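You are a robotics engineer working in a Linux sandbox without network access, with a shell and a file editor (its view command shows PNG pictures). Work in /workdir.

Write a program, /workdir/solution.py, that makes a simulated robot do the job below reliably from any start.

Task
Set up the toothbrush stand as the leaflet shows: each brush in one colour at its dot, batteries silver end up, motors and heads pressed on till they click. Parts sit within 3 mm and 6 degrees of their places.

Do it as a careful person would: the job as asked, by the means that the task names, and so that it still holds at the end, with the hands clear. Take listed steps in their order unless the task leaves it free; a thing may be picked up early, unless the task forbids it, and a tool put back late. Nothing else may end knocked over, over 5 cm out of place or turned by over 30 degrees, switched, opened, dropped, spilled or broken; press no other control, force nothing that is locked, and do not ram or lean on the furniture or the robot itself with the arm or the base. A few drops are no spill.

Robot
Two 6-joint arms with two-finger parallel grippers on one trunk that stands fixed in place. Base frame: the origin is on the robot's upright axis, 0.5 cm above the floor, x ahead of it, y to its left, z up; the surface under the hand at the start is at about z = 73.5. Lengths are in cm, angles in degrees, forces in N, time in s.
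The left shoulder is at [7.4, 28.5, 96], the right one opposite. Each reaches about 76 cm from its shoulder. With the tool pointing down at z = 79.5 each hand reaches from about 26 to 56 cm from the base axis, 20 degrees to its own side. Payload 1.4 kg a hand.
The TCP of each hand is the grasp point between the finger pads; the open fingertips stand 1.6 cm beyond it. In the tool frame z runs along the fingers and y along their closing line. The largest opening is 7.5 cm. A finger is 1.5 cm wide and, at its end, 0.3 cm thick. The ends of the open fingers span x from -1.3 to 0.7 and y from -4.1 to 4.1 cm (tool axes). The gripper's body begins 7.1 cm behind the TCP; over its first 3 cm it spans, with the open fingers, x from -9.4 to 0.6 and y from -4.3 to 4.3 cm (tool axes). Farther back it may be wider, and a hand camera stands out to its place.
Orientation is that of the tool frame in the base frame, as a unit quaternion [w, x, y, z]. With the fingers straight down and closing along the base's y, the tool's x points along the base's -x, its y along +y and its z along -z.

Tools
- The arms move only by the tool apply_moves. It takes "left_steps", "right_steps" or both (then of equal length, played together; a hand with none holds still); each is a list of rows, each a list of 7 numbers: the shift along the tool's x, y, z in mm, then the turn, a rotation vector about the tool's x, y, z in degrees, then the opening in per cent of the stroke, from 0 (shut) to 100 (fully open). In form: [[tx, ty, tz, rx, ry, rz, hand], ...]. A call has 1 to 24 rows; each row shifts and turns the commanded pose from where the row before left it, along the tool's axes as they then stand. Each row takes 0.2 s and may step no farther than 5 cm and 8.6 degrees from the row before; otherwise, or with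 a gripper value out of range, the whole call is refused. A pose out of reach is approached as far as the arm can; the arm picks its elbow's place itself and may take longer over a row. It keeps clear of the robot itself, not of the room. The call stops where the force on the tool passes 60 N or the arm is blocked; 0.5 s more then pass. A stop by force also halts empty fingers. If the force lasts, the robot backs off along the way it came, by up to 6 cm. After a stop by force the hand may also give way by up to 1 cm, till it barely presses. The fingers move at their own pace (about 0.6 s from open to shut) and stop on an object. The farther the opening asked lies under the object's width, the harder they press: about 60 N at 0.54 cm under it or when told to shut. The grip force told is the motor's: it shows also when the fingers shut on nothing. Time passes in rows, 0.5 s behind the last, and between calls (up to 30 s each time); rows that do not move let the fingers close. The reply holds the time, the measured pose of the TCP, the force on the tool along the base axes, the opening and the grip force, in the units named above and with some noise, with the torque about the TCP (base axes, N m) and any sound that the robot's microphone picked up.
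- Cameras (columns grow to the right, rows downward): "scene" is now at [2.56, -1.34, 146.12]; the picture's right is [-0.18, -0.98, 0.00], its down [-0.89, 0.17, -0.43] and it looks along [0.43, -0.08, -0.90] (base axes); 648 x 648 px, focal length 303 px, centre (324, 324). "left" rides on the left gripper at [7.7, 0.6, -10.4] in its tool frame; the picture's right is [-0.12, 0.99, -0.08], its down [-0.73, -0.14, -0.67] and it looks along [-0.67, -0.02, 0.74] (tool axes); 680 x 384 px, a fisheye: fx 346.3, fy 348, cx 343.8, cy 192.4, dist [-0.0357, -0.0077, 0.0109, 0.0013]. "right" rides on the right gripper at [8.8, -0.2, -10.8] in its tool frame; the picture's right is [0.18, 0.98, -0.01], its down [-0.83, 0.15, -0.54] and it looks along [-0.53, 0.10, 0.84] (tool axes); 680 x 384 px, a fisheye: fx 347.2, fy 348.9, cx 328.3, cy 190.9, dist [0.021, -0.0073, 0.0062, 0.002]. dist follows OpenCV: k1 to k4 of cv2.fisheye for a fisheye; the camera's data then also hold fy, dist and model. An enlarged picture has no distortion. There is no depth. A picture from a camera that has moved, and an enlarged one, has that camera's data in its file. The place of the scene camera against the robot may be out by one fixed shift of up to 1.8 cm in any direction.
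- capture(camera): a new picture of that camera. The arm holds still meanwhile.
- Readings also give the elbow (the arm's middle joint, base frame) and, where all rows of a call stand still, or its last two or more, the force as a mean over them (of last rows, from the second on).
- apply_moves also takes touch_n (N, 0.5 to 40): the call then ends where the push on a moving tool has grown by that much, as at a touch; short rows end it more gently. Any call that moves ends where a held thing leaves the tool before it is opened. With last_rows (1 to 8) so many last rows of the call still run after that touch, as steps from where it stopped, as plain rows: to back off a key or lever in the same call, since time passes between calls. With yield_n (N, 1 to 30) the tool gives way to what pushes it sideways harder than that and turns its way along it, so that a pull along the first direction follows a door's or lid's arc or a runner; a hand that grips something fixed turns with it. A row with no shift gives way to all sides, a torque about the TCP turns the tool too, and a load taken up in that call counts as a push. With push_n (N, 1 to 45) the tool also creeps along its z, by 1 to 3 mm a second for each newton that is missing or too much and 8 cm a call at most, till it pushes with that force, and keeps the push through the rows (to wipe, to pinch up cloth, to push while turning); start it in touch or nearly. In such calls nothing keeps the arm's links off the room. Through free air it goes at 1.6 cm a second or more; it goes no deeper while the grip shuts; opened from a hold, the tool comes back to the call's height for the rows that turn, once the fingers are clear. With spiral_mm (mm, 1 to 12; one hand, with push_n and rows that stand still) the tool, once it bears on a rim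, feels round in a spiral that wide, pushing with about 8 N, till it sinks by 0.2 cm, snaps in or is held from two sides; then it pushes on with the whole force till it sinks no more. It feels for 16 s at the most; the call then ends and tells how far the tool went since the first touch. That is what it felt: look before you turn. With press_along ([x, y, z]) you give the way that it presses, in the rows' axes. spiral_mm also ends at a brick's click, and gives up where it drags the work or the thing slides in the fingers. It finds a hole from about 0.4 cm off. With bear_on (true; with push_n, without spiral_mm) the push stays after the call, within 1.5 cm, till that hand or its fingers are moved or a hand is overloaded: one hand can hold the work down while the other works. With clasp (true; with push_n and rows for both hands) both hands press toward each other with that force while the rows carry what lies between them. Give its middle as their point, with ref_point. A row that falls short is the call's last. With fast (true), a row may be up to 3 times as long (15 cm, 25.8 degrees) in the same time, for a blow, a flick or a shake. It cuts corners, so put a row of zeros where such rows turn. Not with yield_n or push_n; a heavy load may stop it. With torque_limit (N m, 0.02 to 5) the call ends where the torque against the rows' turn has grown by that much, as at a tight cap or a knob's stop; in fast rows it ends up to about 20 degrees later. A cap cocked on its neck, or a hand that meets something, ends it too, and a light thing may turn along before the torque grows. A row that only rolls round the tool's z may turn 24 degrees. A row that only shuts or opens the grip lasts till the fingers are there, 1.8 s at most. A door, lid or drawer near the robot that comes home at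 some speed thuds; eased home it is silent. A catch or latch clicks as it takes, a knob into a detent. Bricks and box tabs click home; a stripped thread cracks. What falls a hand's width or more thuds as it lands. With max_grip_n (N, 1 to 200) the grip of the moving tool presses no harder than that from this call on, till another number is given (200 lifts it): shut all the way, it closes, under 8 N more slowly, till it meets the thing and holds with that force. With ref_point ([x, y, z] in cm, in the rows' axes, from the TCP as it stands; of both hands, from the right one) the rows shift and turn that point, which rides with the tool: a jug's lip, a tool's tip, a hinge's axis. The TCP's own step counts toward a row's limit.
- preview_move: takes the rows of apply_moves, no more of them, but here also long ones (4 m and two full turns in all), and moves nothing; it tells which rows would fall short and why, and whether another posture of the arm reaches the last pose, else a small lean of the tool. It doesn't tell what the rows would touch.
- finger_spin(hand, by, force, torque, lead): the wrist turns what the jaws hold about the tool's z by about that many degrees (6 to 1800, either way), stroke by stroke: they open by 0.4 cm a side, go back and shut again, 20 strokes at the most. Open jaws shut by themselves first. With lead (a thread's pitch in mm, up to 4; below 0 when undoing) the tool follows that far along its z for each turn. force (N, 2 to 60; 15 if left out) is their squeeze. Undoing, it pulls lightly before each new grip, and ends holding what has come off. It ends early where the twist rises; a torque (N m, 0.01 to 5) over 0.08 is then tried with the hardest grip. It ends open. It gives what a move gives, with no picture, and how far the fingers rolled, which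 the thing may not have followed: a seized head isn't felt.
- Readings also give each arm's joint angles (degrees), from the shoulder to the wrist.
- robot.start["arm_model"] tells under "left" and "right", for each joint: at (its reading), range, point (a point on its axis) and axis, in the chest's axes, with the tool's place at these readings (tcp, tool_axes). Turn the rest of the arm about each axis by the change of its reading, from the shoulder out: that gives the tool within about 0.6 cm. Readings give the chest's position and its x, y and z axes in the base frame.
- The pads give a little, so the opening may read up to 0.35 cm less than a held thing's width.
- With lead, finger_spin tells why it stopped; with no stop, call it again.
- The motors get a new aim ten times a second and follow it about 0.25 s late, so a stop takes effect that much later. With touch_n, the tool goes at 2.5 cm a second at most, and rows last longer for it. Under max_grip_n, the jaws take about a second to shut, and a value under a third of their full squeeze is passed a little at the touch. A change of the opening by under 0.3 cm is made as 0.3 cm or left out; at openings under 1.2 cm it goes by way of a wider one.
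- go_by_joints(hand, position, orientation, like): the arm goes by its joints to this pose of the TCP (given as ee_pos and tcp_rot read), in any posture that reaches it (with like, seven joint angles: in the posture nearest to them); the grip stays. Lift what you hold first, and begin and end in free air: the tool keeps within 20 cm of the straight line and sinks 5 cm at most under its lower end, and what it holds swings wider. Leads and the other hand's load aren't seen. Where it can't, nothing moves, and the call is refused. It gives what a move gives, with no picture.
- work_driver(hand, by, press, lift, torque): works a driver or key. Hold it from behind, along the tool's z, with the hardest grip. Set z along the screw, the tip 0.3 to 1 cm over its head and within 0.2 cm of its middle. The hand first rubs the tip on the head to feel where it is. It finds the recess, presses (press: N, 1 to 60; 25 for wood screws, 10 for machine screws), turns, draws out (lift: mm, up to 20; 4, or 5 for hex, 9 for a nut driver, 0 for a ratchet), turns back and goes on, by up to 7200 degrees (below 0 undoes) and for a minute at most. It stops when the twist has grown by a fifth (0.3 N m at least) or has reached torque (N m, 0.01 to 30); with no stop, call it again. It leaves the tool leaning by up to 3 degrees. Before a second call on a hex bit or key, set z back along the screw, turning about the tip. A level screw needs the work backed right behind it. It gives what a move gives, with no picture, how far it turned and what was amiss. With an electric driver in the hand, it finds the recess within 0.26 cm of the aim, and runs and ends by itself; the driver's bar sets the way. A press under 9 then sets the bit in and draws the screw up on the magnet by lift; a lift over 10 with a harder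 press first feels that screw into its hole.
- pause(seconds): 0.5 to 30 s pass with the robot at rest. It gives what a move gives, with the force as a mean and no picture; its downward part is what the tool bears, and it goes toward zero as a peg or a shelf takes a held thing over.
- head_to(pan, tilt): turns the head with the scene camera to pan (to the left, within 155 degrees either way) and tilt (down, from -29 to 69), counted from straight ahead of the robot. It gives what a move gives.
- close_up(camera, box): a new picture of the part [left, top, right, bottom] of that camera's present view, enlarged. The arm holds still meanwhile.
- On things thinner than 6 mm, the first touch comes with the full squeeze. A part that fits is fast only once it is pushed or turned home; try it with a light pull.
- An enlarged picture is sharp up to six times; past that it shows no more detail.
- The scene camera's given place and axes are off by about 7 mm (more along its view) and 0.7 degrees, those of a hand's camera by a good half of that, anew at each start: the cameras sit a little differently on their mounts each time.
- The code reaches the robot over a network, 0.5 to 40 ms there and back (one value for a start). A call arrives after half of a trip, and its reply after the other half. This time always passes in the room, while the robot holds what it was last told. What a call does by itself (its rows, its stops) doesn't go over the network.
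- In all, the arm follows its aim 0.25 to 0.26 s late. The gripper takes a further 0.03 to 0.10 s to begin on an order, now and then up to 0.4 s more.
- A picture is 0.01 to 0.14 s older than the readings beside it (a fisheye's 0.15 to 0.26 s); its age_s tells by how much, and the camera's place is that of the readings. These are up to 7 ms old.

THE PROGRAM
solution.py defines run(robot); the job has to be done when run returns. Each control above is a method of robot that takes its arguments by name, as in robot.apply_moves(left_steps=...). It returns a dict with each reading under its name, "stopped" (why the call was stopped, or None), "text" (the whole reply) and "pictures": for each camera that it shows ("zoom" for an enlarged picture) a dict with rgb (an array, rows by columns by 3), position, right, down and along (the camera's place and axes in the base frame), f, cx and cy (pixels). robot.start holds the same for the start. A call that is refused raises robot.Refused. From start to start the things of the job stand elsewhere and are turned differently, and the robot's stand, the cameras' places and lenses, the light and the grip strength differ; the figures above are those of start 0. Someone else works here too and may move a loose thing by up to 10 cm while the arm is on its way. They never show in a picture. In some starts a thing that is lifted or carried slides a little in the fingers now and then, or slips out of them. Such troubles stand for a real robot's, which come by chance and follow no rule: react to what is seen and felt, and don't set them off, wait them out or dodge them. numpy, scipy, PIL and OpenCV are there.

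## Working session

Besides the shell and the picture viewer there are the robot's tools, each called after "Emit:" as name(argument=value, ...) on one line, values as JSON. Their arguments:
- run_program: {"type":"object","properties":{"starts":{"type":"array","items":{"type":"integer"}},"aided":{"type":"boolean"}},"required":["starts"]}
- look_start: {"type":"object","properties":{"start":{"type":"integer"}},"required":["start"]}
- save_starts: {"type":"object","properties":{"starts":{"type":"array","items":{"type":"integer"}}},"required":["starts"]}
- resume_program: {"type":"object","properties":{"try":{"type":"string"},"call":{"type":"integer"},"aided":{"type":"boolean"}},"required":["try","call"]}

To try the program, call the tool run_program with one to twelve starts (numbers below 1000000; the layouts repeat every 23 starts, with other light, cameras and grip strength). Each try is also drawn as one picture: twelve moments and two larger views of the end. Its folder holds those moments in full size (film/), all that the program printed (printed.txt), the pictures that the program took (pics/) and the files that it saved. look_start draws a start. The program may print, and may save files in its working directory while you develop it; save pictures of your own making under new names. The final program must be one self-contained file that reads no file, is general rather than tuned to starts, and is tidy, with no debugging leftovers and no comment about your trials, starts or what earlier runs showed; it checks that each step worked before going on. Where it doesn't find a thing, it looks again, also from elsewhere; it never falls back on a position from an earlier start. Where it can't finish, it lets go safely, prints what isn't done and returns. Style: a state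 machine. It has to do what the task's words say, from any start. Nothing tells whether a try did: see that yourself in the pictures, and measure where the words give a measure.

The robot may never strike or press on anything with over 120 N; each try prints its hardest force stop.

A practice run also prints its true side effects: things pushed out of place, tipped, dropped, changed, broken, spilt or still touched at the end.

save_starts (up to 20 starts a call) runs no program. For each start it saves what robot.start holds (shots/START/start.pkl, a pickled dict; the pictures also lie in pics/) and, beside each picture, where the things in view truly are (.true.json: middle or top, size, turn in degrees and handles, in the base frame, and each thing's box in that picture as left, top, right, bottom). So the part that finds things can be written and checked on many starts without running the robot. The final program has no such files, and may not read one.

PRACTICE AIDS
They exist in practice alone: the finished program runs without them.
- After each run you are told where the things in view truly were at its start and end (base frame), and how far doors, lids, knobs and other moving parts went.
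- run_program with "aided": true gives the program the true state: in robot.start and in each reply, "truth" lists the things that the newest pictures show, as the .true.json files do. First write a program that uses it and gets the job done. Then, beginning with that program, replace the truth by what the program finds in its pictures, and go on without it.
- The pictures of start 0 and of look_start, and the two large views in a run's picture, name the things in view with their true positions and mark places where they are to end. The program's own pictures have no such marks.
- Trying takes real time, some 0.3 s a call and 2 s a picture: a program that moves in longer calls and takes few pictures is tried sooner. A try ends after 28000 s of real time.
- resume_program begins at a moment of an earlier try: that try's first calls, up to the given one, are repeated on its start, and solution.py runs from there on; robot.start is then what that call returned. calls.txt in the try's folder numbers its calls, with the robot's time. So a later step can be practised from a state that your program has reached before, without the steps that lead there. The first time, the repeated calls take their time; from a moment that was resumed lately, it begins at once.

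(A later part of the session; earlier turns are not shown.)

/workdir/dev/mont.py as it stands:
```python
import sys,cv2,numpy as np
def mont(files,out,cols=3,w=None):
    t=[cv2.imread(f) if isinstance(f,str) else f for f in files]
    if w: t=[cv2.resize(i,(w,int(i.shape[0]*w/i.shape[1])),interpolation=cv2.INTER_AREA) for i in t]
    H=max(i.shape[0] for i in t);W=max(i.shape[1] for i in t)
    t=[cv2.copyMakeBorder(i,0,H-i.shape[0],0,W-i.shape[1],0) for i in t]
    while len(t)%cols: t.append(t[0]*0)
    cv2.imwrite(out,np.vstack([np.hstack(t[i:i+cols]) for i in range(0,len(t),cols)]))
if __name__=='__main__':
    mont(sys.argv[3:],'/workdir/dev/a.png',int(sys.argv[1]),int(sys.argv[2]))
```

```bash
cd /workdir && cat src/f_see.py src/g_find.py; cat dev/t22.py
```

```text
# ---------------------------------------------------------- finding things

VIVID = ("red", "green", "blue", "teal", "yellow")
WIDE_STAGES = ((3, 10), (2, 8), (2, 6), (2, 4), (1, 3), (1, 2))


def paint_map(view):
    """For each pixel the vivid paint that it plainly shows, and the one that it may show; 0 stands for none."""
    if view.paints is None:
        tones = cv2.GaussianBlur(tone(LINEAR)[view.rgb], (0, 0), 0.9)
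        light = tones.mean(2)
        hue = tones - light[..., None]
        plain = (light > np.percentile(light[::4, ::4], 30)) & (np.linalg.norm(hue, axis=2) < 0.4)
        hue -= np.median(np.vstack([hue[::4, ::4][plain[::4, ::4]], np.zeros(3)]), axis=0)
        ids = np.array([PAINT_ID[c] for c in VIVID])
        likeness = hue @ unit(PAINT_HUE[ids]).T.astype(np.float32)
        best = likeness.argmax(2)
        enough = 0.12 + 0.19 * np.linalg.norm(PAINT_HUE[ids], axis=1)
        view.paints = np.uint8([np.where(likeness.max(2) > share * enough[best], ids[best], 0) for share in (1, 0.45)])
    return view.paints


def blobs(mask, least=12):
    """The pixels (column, row) of each patch in a mask."""
    _, labels, stats, _ = cv2.connectedComponentsWithStats(mask.astype(np.uint8))
    return [np.argwhere(labels[y:y + h, x:x + w] == i)[:, ::-1] + [x, y]
            for i, (x, y, w, h, area) in enumerate(stats) if i and area >= least]


def find_stand(view):
    """Tries the stand on each pair of coloured dots. Returns how many edges bear out the best try, and the stand."""
    dots, tries = [], []
    for colour in COLOURS:
        for pixels in blobs(paint_map(view)[0] == PAINT_ID[colour]):
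            flat = view.on_level(pixels, TABLE + PLATE_TOP)
            small, large = 2 * np.sqrt(np.abs(np.linalg.eigvalsh(np.cov(flat[:, :2].T))))
            if 0.3 < small and large < min(1.25, 2.2 * small):
                dots.append((colour, flat.mean(0)))
    for ((ca, a), (cb, b)), (i, j) in itertools.product(itertools.permutations(dots, 2), ((0, 1), (1, 2), (0, 2))):
        scale = norm(b - a) / (SOCKET_X[j] - SOCKET_X[i])
        if ca != cb and 0.75 < scale < 1.25:
            colours = [next(c for c in COLOURS if c not in (ca, cb))] * 3
            colours[i], colours[j] = ca, cb
            pose = frame(about(2, bearing(b - a)), a) @ frame(p=-scale * np.array([SOCKET_X[i], DOT_Y, PLATE_TOP]))
            stand = Stand(colours, pose, scale)
            outline = Outline(view, stand, view.screens, 8, 2)
            tries.append((best_shift([outline], 2, 2)[1] * min(len(outline.P), 100), stand))
    given, best = view.pose, (0, None)
    for _, stand in sorted(tries, key=lambda t: -t[0])[:4]:
        fit = Fit().loosen(view, leeway(2, 4)).watch(view, [stand], view.screens).solve(WIDE_STAGES)
        merit = (fit.share(stand) - 0.5) * fit.support[id(stand)][0]
        view.pose, best = given, max(best, (merit, stand), key=lambda found: found[0])
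    return best


def sight_stand(view, stand, others=(), reach=45):
    """Sets the view's pose by the stand. Returns how well that pins it down, or None where it doesn't."""
    given = view.pose
    if view.inside(view.project(stand.point([[x, 0, top] for x, _, _, top in RINGS]))).sum() >= 3:
        aim_view(view, [stand], [*view.screens, *others], reach, 3)
        fit = Fit().loosen(view, leeway(2, 6), given).watch(view, [stand], [*view.screens, *others]).solve(WIDE_STAGES)
        log('sight', fit.support[id(stand)], difference(view.pose, given) / np.repeat([1, DEG], 3))  #DBG
        if fit.share(stand) > 0.5 and fit.support[id(stand)][0] > 60:
            return fit.spread(view)
    view.pose = given
    return None


def fix_mount(arm, views):
    """Finds where the hand's camera really sits, from the fingers in its pictures."""
    found = []
    for view in views:
        seen = View(arm.lens | {"rgb": view.rgb}, view.mount)
        fingers, palm = Body(view.own.shapes[:4], np.eye(4)), Body(view.own.shapes[4:5], np.eye(4))
        aim_view(seen, [fingers], [palm], 30, 3)
        fit = Fit().loosen(seen, leeway(0.4, 0.12), view.mount).watch(seen, [fingers], [palm])
        share = fit.solve(((3, 14), *WIDE_STAGES)).share(fingers)
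        found.append((share, difference(seen.pose, view.mount)))
    top = max(share for share, _ in found)
    fix = np.median([x for share, x in found if share > 0.8 * top], axis=0)
    log('mount', arm.side, np.array([share for share, _ in found]), fix / np.repeat([1, DEG], 3))  #DBG
    arm.mount_fix = nudged(arm.mount, fix) @ inv(arm.mount)


def carry(T, point):
    """How a point and its axes move when the frame T shifts (cm) and turns (degrees) along its own axes."""
    R = T[:3, :3]
    return np.block([[R, np.cross(R.T, point - T[:3, 3]).T * DEG], [0 * R, R * DEG]])


class Calibration:
    """Works out both arms' joint errors, and the stand's place and size, from sightings of the stand."""

    def __init__(self, arms, stand):
        self.arms, self.stand, self.sightings = arms, stand, []

    def add(self, view, spread):
        seen = inv(self.stand.pose) @ view.pose
        seen[:3, 3] /= self.stand.scale
        weight = np.linalg.inv(3 * spread + np.linalg.inv(leeway(0.05, 0.1)))
        self.sightings.append((view.arm, view.joints, view.strain, view.mount, seen, weight))

    def solve(self):
        stand, n = self.stand, len(ERROR_MEAN)
        x = np.r_[self.arms[0].errors, self.arms[1].errors, stand.pose[:3, 3], bearing(stand.pose[:3, 0]), stand.scale]
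        mean = np.r_[ERROR_MEAN, ERROR_MEAN, x[-5:-3], TABLE, x[-2], 0.97]
        prior = np.diag(np.r_[ERROR_SIZE, ERROR_SIZE, 10, 10, 1, 1, 0.05] ** -2.0)
        for trust in (1e4, 1e3, 100, 30, 20, 20):
            H, g = prior.copy(), prior @ (mean - x)
            for arm, q, strain, mount, seen, weight in self.sightings:
                tool = arm.model(q, strain)
                modelled = tool @ arm.mount_fix @ mount
                measured = stand.pose @ frame(seen[:3, :3], seen[:3, 3] * stand.scale)
                eye, lever = modelled[:3, 3], measured[:3, 3] - stand.pose[:3, 3]
                J = np.zeros((6, len(x)))
                own = J[:, n * self.arms.index(arm):]
                own[:, :18] = arm.kin.jacobian(q, eye) @ arm.error_terms(q, strain)
                own[:, 18:n] = np.c_[carry(tool, eye), carry(frame(p=arm.kin.base), eye)]
                J[:3, -5:-2], J[:, -2], J[:3, -1] = -np.eye(3), -np.r_[np.cross(UP, lever), UP], -lever / stand.scale
                miss = difference(measured, modelled)
                W = weight / (1 + miss @ weight @ miss / trust)
                H, g = H + J.T @ W @ J, g + J.T @ W @ miss
            x = x + np.linalg.solve(H, g)
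            for i, arm in enumerate(self.arms):
                arm.set_errors(x[n * i:n * i + n])
            stand.pose, stand.scale = frame(about(2, x[-2]), x[-5:-2]), x[-1]
        log('calibration', len(self.sightings), x[-5:-2], x[-2] / DEG, '%.3f' % x[-1], 'sd', np.sqrt(np.diag(np.linalg.inv(H)))[-5:] * [1, 1, 1, 57, 100], x[:6], x[n:n + 6])  #DBG


# ------------------------------------------------------ finding loose parts

def open_map(view):
    """The pixels that the robot doesn't hide."""
    if view.open is None:
        step = max(4, round(view.f[0] / 90))
        uv = np.stack(np.meshgrid(*(np.arange(step / 2, n, step) for n in view.size)), -1)
        hidden = np.isfinite(cast(view.screens, view.eye, view.rays(uv.reshape(-1, 2)))[0]).reshape(uv.shape[:2])
        view.open = cv2.resize(cv2.dilate(hidden.astype(np.float32), np.ones((3, 3))), tuple(view.size)) < 0.5
    return view.open


def colour_masks(view, colour):
    """The pixels that plainly show a colour, and those that may."""
    if colour != "black":
        return paint_map(view) == PAINT_ID[colour]
    if view.dark is None:
        light = cv2.GaussianBlur(tone(LINEAR)[view.rgb.max(2)], (0, 0), 0.9)
        small = cv2.resize(light, None, fx=90 / view.f[0], fy=90 / view.f[0], interpolation=cv2.INTER_AREA)
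        ground = cv2.resize(cv2.morphologyEx(small, cv2.MORPH_CLOSE, np.ones((13, 13))), tuple(view.size))
        view.dark = np.array([light < ground - 0.6, light < ground - 0.42]) & (paint_map(view)[0] == 0) & open_map(view)
    return view.dark


def lying(part, middle, course):
    """The pose of a part on its side, with its top pointing along course."""
    R = about(2, course) @ about(1, 90 * DEG) @ about(2, 90 * DEG if part.kind is TUBE else 0)
    return frame(R, middle - part.scale * part.kind.patch * R[:, 2])


class Patch:
    """The pixels of one colour around a line of sight, as seen square on."""
    HALF = 40

    def __init__(self, view, colour, point, width):
        self.eye, self.axes = view.eye, turn_onto(UP, point - view.eye)
        self.step = width / norm(point - view.eye) / (2 * self.HALF)
        ticks = np.arange(-self.HALF, self.HALF + 1) * self.step
        grid = np.stack([*np.meshgrid(ticks, ticks), np.ones((len(ticks),) * 2)], -1)
        uv = view.project(view.eye + grid @ self.axes.T).astype(np.float32)
        self.mask, faint, seen = (cv2.remap(m.view(np.uint8), uv, None, cv2.INTER_NEAREST)
                                  for m in (*colour_masks(view, colour), open_map(view)))
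        self.seen = seen | self.mask
        self.faint = cv2.morphologyEx(faint & self.seen, cv2.MORPH_CLOSE, np.ones((3, 3)))

    def lay(self, part, slack):
        """Slides the part, level, by up to slack cells, to cover the colour best. Returns the overlap, 0 to 1."""
        image = np.zeros_like(self.mask)
        lumps = [((part.point(P) - self.eye) @ self.axes, paint) for s in part.shapes for P, paint in s.lumps]
        for P, paint in sorted(lumps, key=lambda lump: -lump[0][:, 2].mean()):
            outline = cv2.convexHull(np.int32(16 * (P[:, :2] / P[:, 2:] / self.step + self.HALF)))
            cv2.fillConvexPoly(image, outline, int(paint), shift=4)
        image = image[slack:-slack, slack:-slack]
        own = np.uint8(image == PAINT_ID[part.colour])
        rim = cv2.dilate(np.uint8(image > 0), np.ones((7, 7))) - own
        hit, spill, shown = (cv2.matchTemplate(a, b, cv2.TM_CCORR)
                             for a, b in ((self.faint, own), (self.mask, rim), (self.seen, own)))
        overlap = hit / (np.maximum(shown, 0.75 * own.sum()) + spill + 4)
        row, column = np.unravel_index(overlap.argmax(), overlap.shape)
        middle = part.point(part.kind.patch * UP)
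        now = (middle - self.eye) @ self.axes
        ray = self.axes @ (now / now[2] + self.step * np.array([column - slack, row - slack, 0]))
        part.pose = shifted(part.pose, self.eye + ray * (middle - self.eye)[2] / min(ray[2], -0.05) - middle)
        return float(overlap.max())


def resting(part, sideways, upward=0.1):
    """The leeway of a part that rests on a level top."""
    return leeway([sideways, sideways, upward], [0.3, 0.3, 15]) if part.upright else leeway([sideways, sideways, upward], [2, 2, 10])


def glimpses(view, colour, stand, others, on_table):
    """The parts of one colour that a view seems to show, each with a merit from 0 to 1."""
    table, scale, found = stand.pose[2, 3], stand.scale, []
    for pixels in sorted(blobs(colour_masks(view, colour)[0]), key=len, reverse=True)[:25]:
        uv = pixels.mean(0)
        for kind in KINDS_OF[colour]:
            point = view.on_level(uv, table + kind.patch)
            size = len(pixels) * view.pixel_size(point) ** 2 / (2 * kind.radius * kind.length)
            if not (0.08 < size < 2.2 and view.rays(uv)[2] < -0.3 and on_table(point)):
                continue
            part, patch = Part(kind, colour, None, scale), Patch(view, colour, point, 2.1 * kind.length)
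            foot = table + scale * HOLDER_TOP * (kind is HEAD)
            spot = view.on_level(uv, foot + scale * kind.patch) * [1, 1, 0] + foot * UP
            for poses in ([frame(about(2, a * DEG), spot) for a in range(0, 180, 20 if kind is TUBE else 180)],
                          [lying(part, view.on_level(uv, table + scale * kind.radius), a * DEG) for a in range(0, 360, 24)]):
                part, tries = copy.copy(part), []
                for part.pose in poses:
                    tries.append((patch.lay(part, 12), part.pose))
                part.pose = max(tries, key=lambda t: t[0])[1]
                overlap = patch.lay(part, 3)
                if overlap > 0.5:
                    fit = Fit().loosen(part, resting(part, 0.5)).watch(view, [part], [*view.screens, *others])
                    found.append((overlap * fit.solve(narrowing(view, point, 0.55)[::2]).share(part), part))
                    part.share, part.overlap = fit.share(part), overlap  #DBG
    return found


LEAFLET_WIDTH, LEAFLET_LEAN = 44, 36 * DEG


def find_leaflet(views, stand):
    """The middle of the leaflet's foot, with x pointing behind it: a long bright edge on the table with print over it."""
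    cell, half, heights = 0.5, 110, (0, 6, 13, 20)
    ticks = np.arange(-half, half + 1) * cell
    plane = np.stack([*np.meshgrid(ticks, ticks), np.zeros((len(ticks),) * 2)], -1) + stand.pose[:3, 3]
    sums, counts = np.zeros((2, len(heights) + 1, *plane.shape[:2]), np.float32)
    for view in views:
        light = tone(view.level(1).mean(2))
        ink = cv2.morphologyEx(light, cv2.MORPH_BLACKHAT, np.ones((9, 9))) > 0.12
        ink = np.minimum(cv2.GaussianBlur(np.float32(ink), (0, 0), view.f[0] / 30) * 7, 1)
        usable = np.uint8(open_map(view) & (cv2.erode(view.rgb.min(2), np.ones((9, 9))) < 235))
        for i, height in enumerate(heights):
            uv = view.project(plane + height * UP).astype(np.float32)
            seen = cv2.erode(cv2.remap(usable, uv, None, cv2.INTER_NEAREST), np.ones((5, 5)))
            flat = cv2.remap(ink if i else light, uv, None, cv2.INTER_LINEAR)
            if i:
                sums[i + 1], counts[i + 1] = sums[i + 1] + flat * seen, counts[i + 1] + seen
            else:
                slope = np.array(np.gradient(cv2.GaussianBlur(flat, (0, 0), 1.0))[::-1])
                sums[:2], counts[:2] = sums[:2] + seen * slope / (np.hypot(*slope) + 0.03), counts[:2] + seen
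    maps = sums / (counts + 1)
    maps[:2, (np.abs(stand.local(plane)[..., :2]) < (17, 9)).all(2)] = 0
    best = (0.08, None)
    for course in np.arange(-80, 81, 1.5) * DEG:
        T = frame(about(2, course), stand.pose[:3, 3])
        at = np.float32((plane - T[:3, 3]) @ T[:2, :3].T / cell + half)
        turned = [cv2.blur(cv2.remap(m, at, None, cv2.INTER_LINEAR), (1, int(LEAFLET_WIDTH / cell))) for m in maps]
        printed = [np.roll(m, -round(h * math.tan(LEAFLET_LEAN) / cell), 1) for m, h in zip(turned[2:], heights[1:])]
        score = (turned[0] * T[0, 0] + turned[1] * T[1, 0]) * np.prod(np.abs(printed), 0) ** (1 / len(printed))
        score[np.abs(ticks) < 28, :half + int(6 / cell)] = 0
        row, column = np.unravel_index(score.argmax(), score.shape)
        best = max(best, (score.max(), T @ frame(p=[ticks[column], ticks[row], 0])), key=lambda found: found[0])
    log('leaflet', best[0], None if best[1] is None else (best[1][:2, 3], bearing(best[1][:, 0]) / DEG))  #DBG
    return best[1]


def shows(view, part, others):
    """Whether the part's colour is where it should be in a view: True, False, or None if the view can't tell."""
    points = part.point(np.outer(part.kind.patch * np.array([0.5, 0.8, 1.2, 1.5]), UP))
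    uv, away = view.project(points), np.linalg.norm(points - view.eye, axis=1)
    if not view.inside(uv, 8).all() or view.pixel_size(points[0]) > 0.17 or abs(unit(points[0] - view.eye) @ part.axis) > 0.95:
        return None
    u, v = uv.round().astype(int).T
    if not open_map(view)[v, u].all() or (cast(others, view.eye, unit(points - view.eye))[0] < away).any():
        return None
    r = math.ceil(0.8 / view.pixel_size(points[0]))
    mask = colour_masks(view, part.colour)[1]
    return sum(mask[max(b - r, 0):b + r, max(a - r, 0):a + r].any() for a, b in zip(u, v)) >= 2


def census(views, wanted, known, stand, leaflet, shoulders):
    """Looks in some views for the wanted parts, and sets those that it finds where it finds them."""
    def on_table(p):
        if leaflet is not None:
            eye, at = apply(inv(leaflet), [view.eye, p])
            before, behind = np.array([eye, at]) @ [1, 0, -math.tan(LEAFLET_LEAN)]
            crossing = eye + (at - eye) * before / (before - behind)
            if at[0] > 0 and before < 0 and abs(crossing[1]) < LEAFLET_WIDTH / 2:
                return False
        return p[0] > -12 and min(norm((p - s)[:2]) for s in shoulders) < 85

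    def clash(a, b):
        return norm((a.middle - b.middle)[:2]) < 0.9 * (a.kind.radius + b.kind.radius) + 0.3

    others, groups = [stand, *known], []
    for view, colour in itertools.product(views, {part.colour for part in wanted}):
        for merit, part in glimpses(view, colour, stand, others, on_table):
            groups.append((merit - (0.25 if part.upright or part.kind is MOTOR else 0.33), part, view))
    rated = []
    for merit, part, view in groups:
        same = [(m, p, v) for m, p, v in groups if (p.kind, p.colour) == (part.kind, part.colour) and m > 0
                and norm(p.middle - part.middle) < 0.9 + 0.5 * part.kind.radius and p.axis @ part.axis > 0.85]
        if same and merit >= max(m for m, _, _ in same):
            score = sum(max([m for m, _, w in same if w is v] or [0]) for v in views)
            score -= 0.3 * [shows(v, part, others) for v in views].count(False)
            weights = [m / v.pixel_size(p.middle) ** 2 * unit(p.middle - v.eye)[2] ** 2 for m, p, v in same]
            rated.append((score, part, np.average([p.middle for _, p, _ in same], 0, weights)))
    taken = list(known)
    for score, found, middle in sorted(rated, key=lambda r: -r[0]):
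        found.pose = shifted(found.pose, middle - found.middle)
        part = next((p for p in wanted if p not in taken and (p.kind, p.colour) == (found.kind, found.colour)), None)
        free = not any(clash(found, other) for other in taken)
        if score > 0.1 and free: log('census', found, score, found.middle, found.upright, part is not None)  #DBG
        if score > 0.15 and part and free:
            part.pose, part.scale, part.state = found.pose, found.scale, "loose"
            taken.append(part)
exec(open('/workdir/dev/lib.py').read())
import io
for s in map(int,sys.argv[1:]):
    job=restore('/workdir/dev/j%d/job.pkl'%s); st=job.stand; t0=time.time(); DBG['file']=io.StringIO()
    T=find_leaflet(job.views[:14],st)
    parts=[Part(k,c) for c,ks in KINDS_OF.items() for k in ks for _ in range(3 if k is BATTERY else 1)]
    census(job.views[:14],parts,[],st,T,[a.kin.base for a in job.arms])
    L=DBG['file'].getvalue().strip().split('\n'); TP=true_parts(s); off=st.pose[:2,3]-truth(s)['toothbrush stand']['centre'][:2]
    print(s,'%.1fs'%(time.time()-t0),L[0][4:]); print('   weak:',*[l[11:] for l in L if l.endswith('True')][-2:],'\n   extra:',*[l[11:] for l in L if l.endswith('False')][:3])
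    for p in parts:
        if p.state!='loose': print('   MISSING',p); continue
        t=min((t for t in TP if t[0] is p.kind and t[1]==p.colour),key=lambda t:norm(t[2][:2]-p.middle[:2]))
        e=norm(t[2][:2]+off-p.middle[:2])
        if e>1.2 or (t[4]<10)!=p.upright: print('   OFF',p,p.middle,t[2],p.upright)
    job.parts,job.leaflet=parts,T; os.chdir('/workdir/dev/j%d'%s); checkpoint(job,True)
```

```bash
cd /workdir && cat dev/lib.py; cat dev/build.py; (timeout 570 python3 dev/t27.py 0 1 2 3 4 5 6 7 8 9 10 11 > /tmp/p1.txt 2>&1 &  timeout 570 python3 dev/t27.py 12 13 14 15 16 17 18 19 20 21 22 > /tmp/p2.txt 2>&1; wait; cat /tmp/p1.txt /tmp/p2.txt)
```

```text
import pickle,json,glob,sys,time,os
for _f in sorted(glob.glob('/workdir/src/*.py')): exec(compile(open(_f).read(),_f,'exec'))
sys.path.insert(0,'/workdir/dev')
from mont import mont
DBG['file']=sys.stdout
def quiet(): DBG['file']=open('/dev/null','w')
def draw(view,bodies,others=(),z=1,col=(0,255,255),sp=5):
    im=cv2.resize(view.rgb[:,:,::-1],None,fx=z,fy=z,interpolation=cv2.INTER_CUBIC).copy()
    for b in bodies:
        o=Outline(view,b,[x for x in (*bodies,*others) if x is not b],sp)
        for u in view.project(o.P): cv2.circle(im,tuple(int(x) for x in np.round(((u+.5)*z-.5)*16)),12,col,-1,cv2.LINE_AA,4)
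    return im
def records(run):
    out=[]
    with open(run+'/rec.pkl','rb') as f:
        while True:
            try: out.append(pickle.load(f))
            except EOFError: break
    fs=sorted((f for f in glob.glob(run+'/pics/*.png') if not os.path.basename(f).startswith('000_')),key=lambda f:int(os.path.basename(f).split('_')[0]))
    es=[e for e in out[1:] if e['r'] and e['r']['pictures']]
    for e,f in zip(es,fs[len(fs)-len(es):]): e['file']=f
    return out
class End(BaseException): pass
class Replay:
    class Refused(Exception): pass
    def __init__(s,run):
        s.replay=True; s.run=run; s.L=records(run); s.i=0; s.start=s.full(s.L[0])
    def full(s,e):
        r=dict(e['r']); r['pictures']={c:dict(p,rgb=cv2.imread(e.get('file') or '%s/pics/000_%s.png'%(s.run,c))[:,:,::-1].copy()) for c,p in r['pictures'].items()}; return r
    def __getattr__(s,name):
        def call(**k):
            s.i+=1
            if s.i>=len(s.L) or s.L[s.i]['name']!=name: raise End(s.i,name)
            if s.L[s.i]['r'] is None: raise s.Refused()
            return s.full(s.L[s.i])
        return call
def truth(start):
    T={}
    for c in('scene','left','right'):
        for t in json.load(open(f'/workdir/shots/{start%23}/pics/000_{c}.true.json'))['things']:
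            if 'centre' in t: T[t['name']+(str(round(t['centre'][1])) if t['name']=='battery' else '')]=t
    return T
def shape_ba(items,build,par,names,iters=3,reach=2,prior=None):
    """items: (view, body, others, info); frees each body's pose and the named parameters"""
    for it in range(iters):
        base=build(par); pert=[build({**par,n:par[n]+1e-5}) for n in names]
        H=np.eye(len(names))*4.0; g=np.zeros(len(names)); keep=[]; res=[]
        for v,b,oth,info in items:
            b.shapes=base
            o=Outline(v,b,oth,4.0,1.3)
            if len(o.P)<10: continue
            step=4.0*v.pixel_size(b.point(b.shapes[0].middle))
            off,pw=o.match(1,reach); G=o.gradient(); P0=b.edges(v.eye,step)[0]
            cols=[]
            for s in pert:
                P1=Body(s,b.pose,b.scale).edges(v.eye,step)[0]
                cols.append(((P1-P0)[o.index]*G).sum(1)/1e-5 if P1.shape==P0.shape and np.abs(P1-P0).max()<1e-3 else None)
            if any(c is None for c in cols): continue
            A=np.array(cols).T; J=np.c_[G,np.cross(o.P-b.pose[:3,3],G)]
            w=pw/(1+(off/(0.4*reach))**2)**1.5
            Hi=np.linalg.inv((J.T*w)@J+info); C=(A.T*w)@J
            H+=(A.T*w)@A-C@Hi@C.T; g+=(A.T*w)@off-C@Hi@((J.T*w)@off)
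            keep.append((b,Hi,J,w,off,A)); res.append(off[pw>.3])
        d=np.linalg.solve(H,g)
        for n,x in zip(names,d): par[n]+=x
        for b,Hi,J,w,off,A in keep: b.pose=nudged(b.pose,Hi@((J.T*w)@(off-A@d)))
    sd=np.sqrt(np.diag(np.linalg.inv(H)))
    print(len(keep),'med res %.2f'%np.median(np.abs(np.concatenate(res))),' '.join('%s=%.3f(%.3f)'%(n,par[n],s) for n,s in zip(names,sd)))
    base=build(par)
    for v,b,_,_ in items: b.shapes=base
View.open=None
def true_parts(start):
    out=[]
    for n,t in truth(start).items():
        for k in (HANDLE,BATTERY,MOTOR,HEAD,TUBE,BEAKER):
            if k.name in t['name']:
                c='black' if k is BATTERY else t['name'].split()[0]
                out.append((k,c,np.array(t['centre']),t['yaw'],t['tilt']))
    return out
View.dark=None
import sys,glob,re
final='final' in sys.argv
out=''
for f in sorted(glob.glob('/workdir/src/*.py')):
    if final and 'z_dbg' in f: continue
    for l in open(f):
        if final and l.rstrip().endswith('#DBG'): continue
        out+=l
for a in sys.argv[1:]:
    if a.endswith('.py'): out+='\n\n'+open(a).read()
open('/workdir/solution.py','w').write(out); compile(out,'solution.py','exec'); print(len(out.split('\n')),'lines')
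0 6s moR-40/4 moL-40/4 moL-40/4
1 4s moL80/4 moL65/3 moL-40/4 beR55/3
2 51s moL75/5 moL80/6 moL80/7 heR30/3 tuR10/6>
3 13s moL55/4 moL80/5 moL85/6 heR65/6 heR35/8> heR40/9>
4 45s moL65/4 moL-60/5 moL95/11>_ moL55/3
5 6s moL65/4 moL65/4 moL55/4 heR50/3 tuR65/7
6 4s moL-40/4 moL55/3 moL-40/4 heR35/4
7 57s moL65/4 moL-65/7 moL-115/13>_ moL55/4
8 6s moL-40/4 moL-40/4 moL75/4 beR55/3
9 5s moL55/4 moL75/5 moR-70/6
10 4s moL55/3 moL70/5
11 78s moL-40/4 moL130/13>_ moL55/3 moL135/13>_ moL55/3
12 10s NONE:blue handle[69. 45.] moL-50/5 moL80/6 tuL20/5>
13 6s moL70/4 moL-55/5 moL85/6 NONE:tube[69. 35.]
14 4s moL60/3 moL-40/4 heR60/4 tuL5/4
15 19s moL-40/4 moL110/12>_ moR55/3 NONE:blue motor[58. 22.] NONE:blue head[ 57. -34.]
16 60s moL55/3 moL85/6 moL115/12>_ moL55/3
17 35s moR80/7 moL-40/8> NONE:blue motor[66.  0.]
18 28s moR-40/4 moR-40/5 moL-45/7
19 5s moL55/3 moL70/5
20 49s moL-40/4 moL75/4 moL100/11>_ moL55/3
21 29s moL-40/4 moL-40/4 moL105/12>_ moL55/3
22 39s moL65/4 moL55/4 moL75/6 tuL65/8>
```

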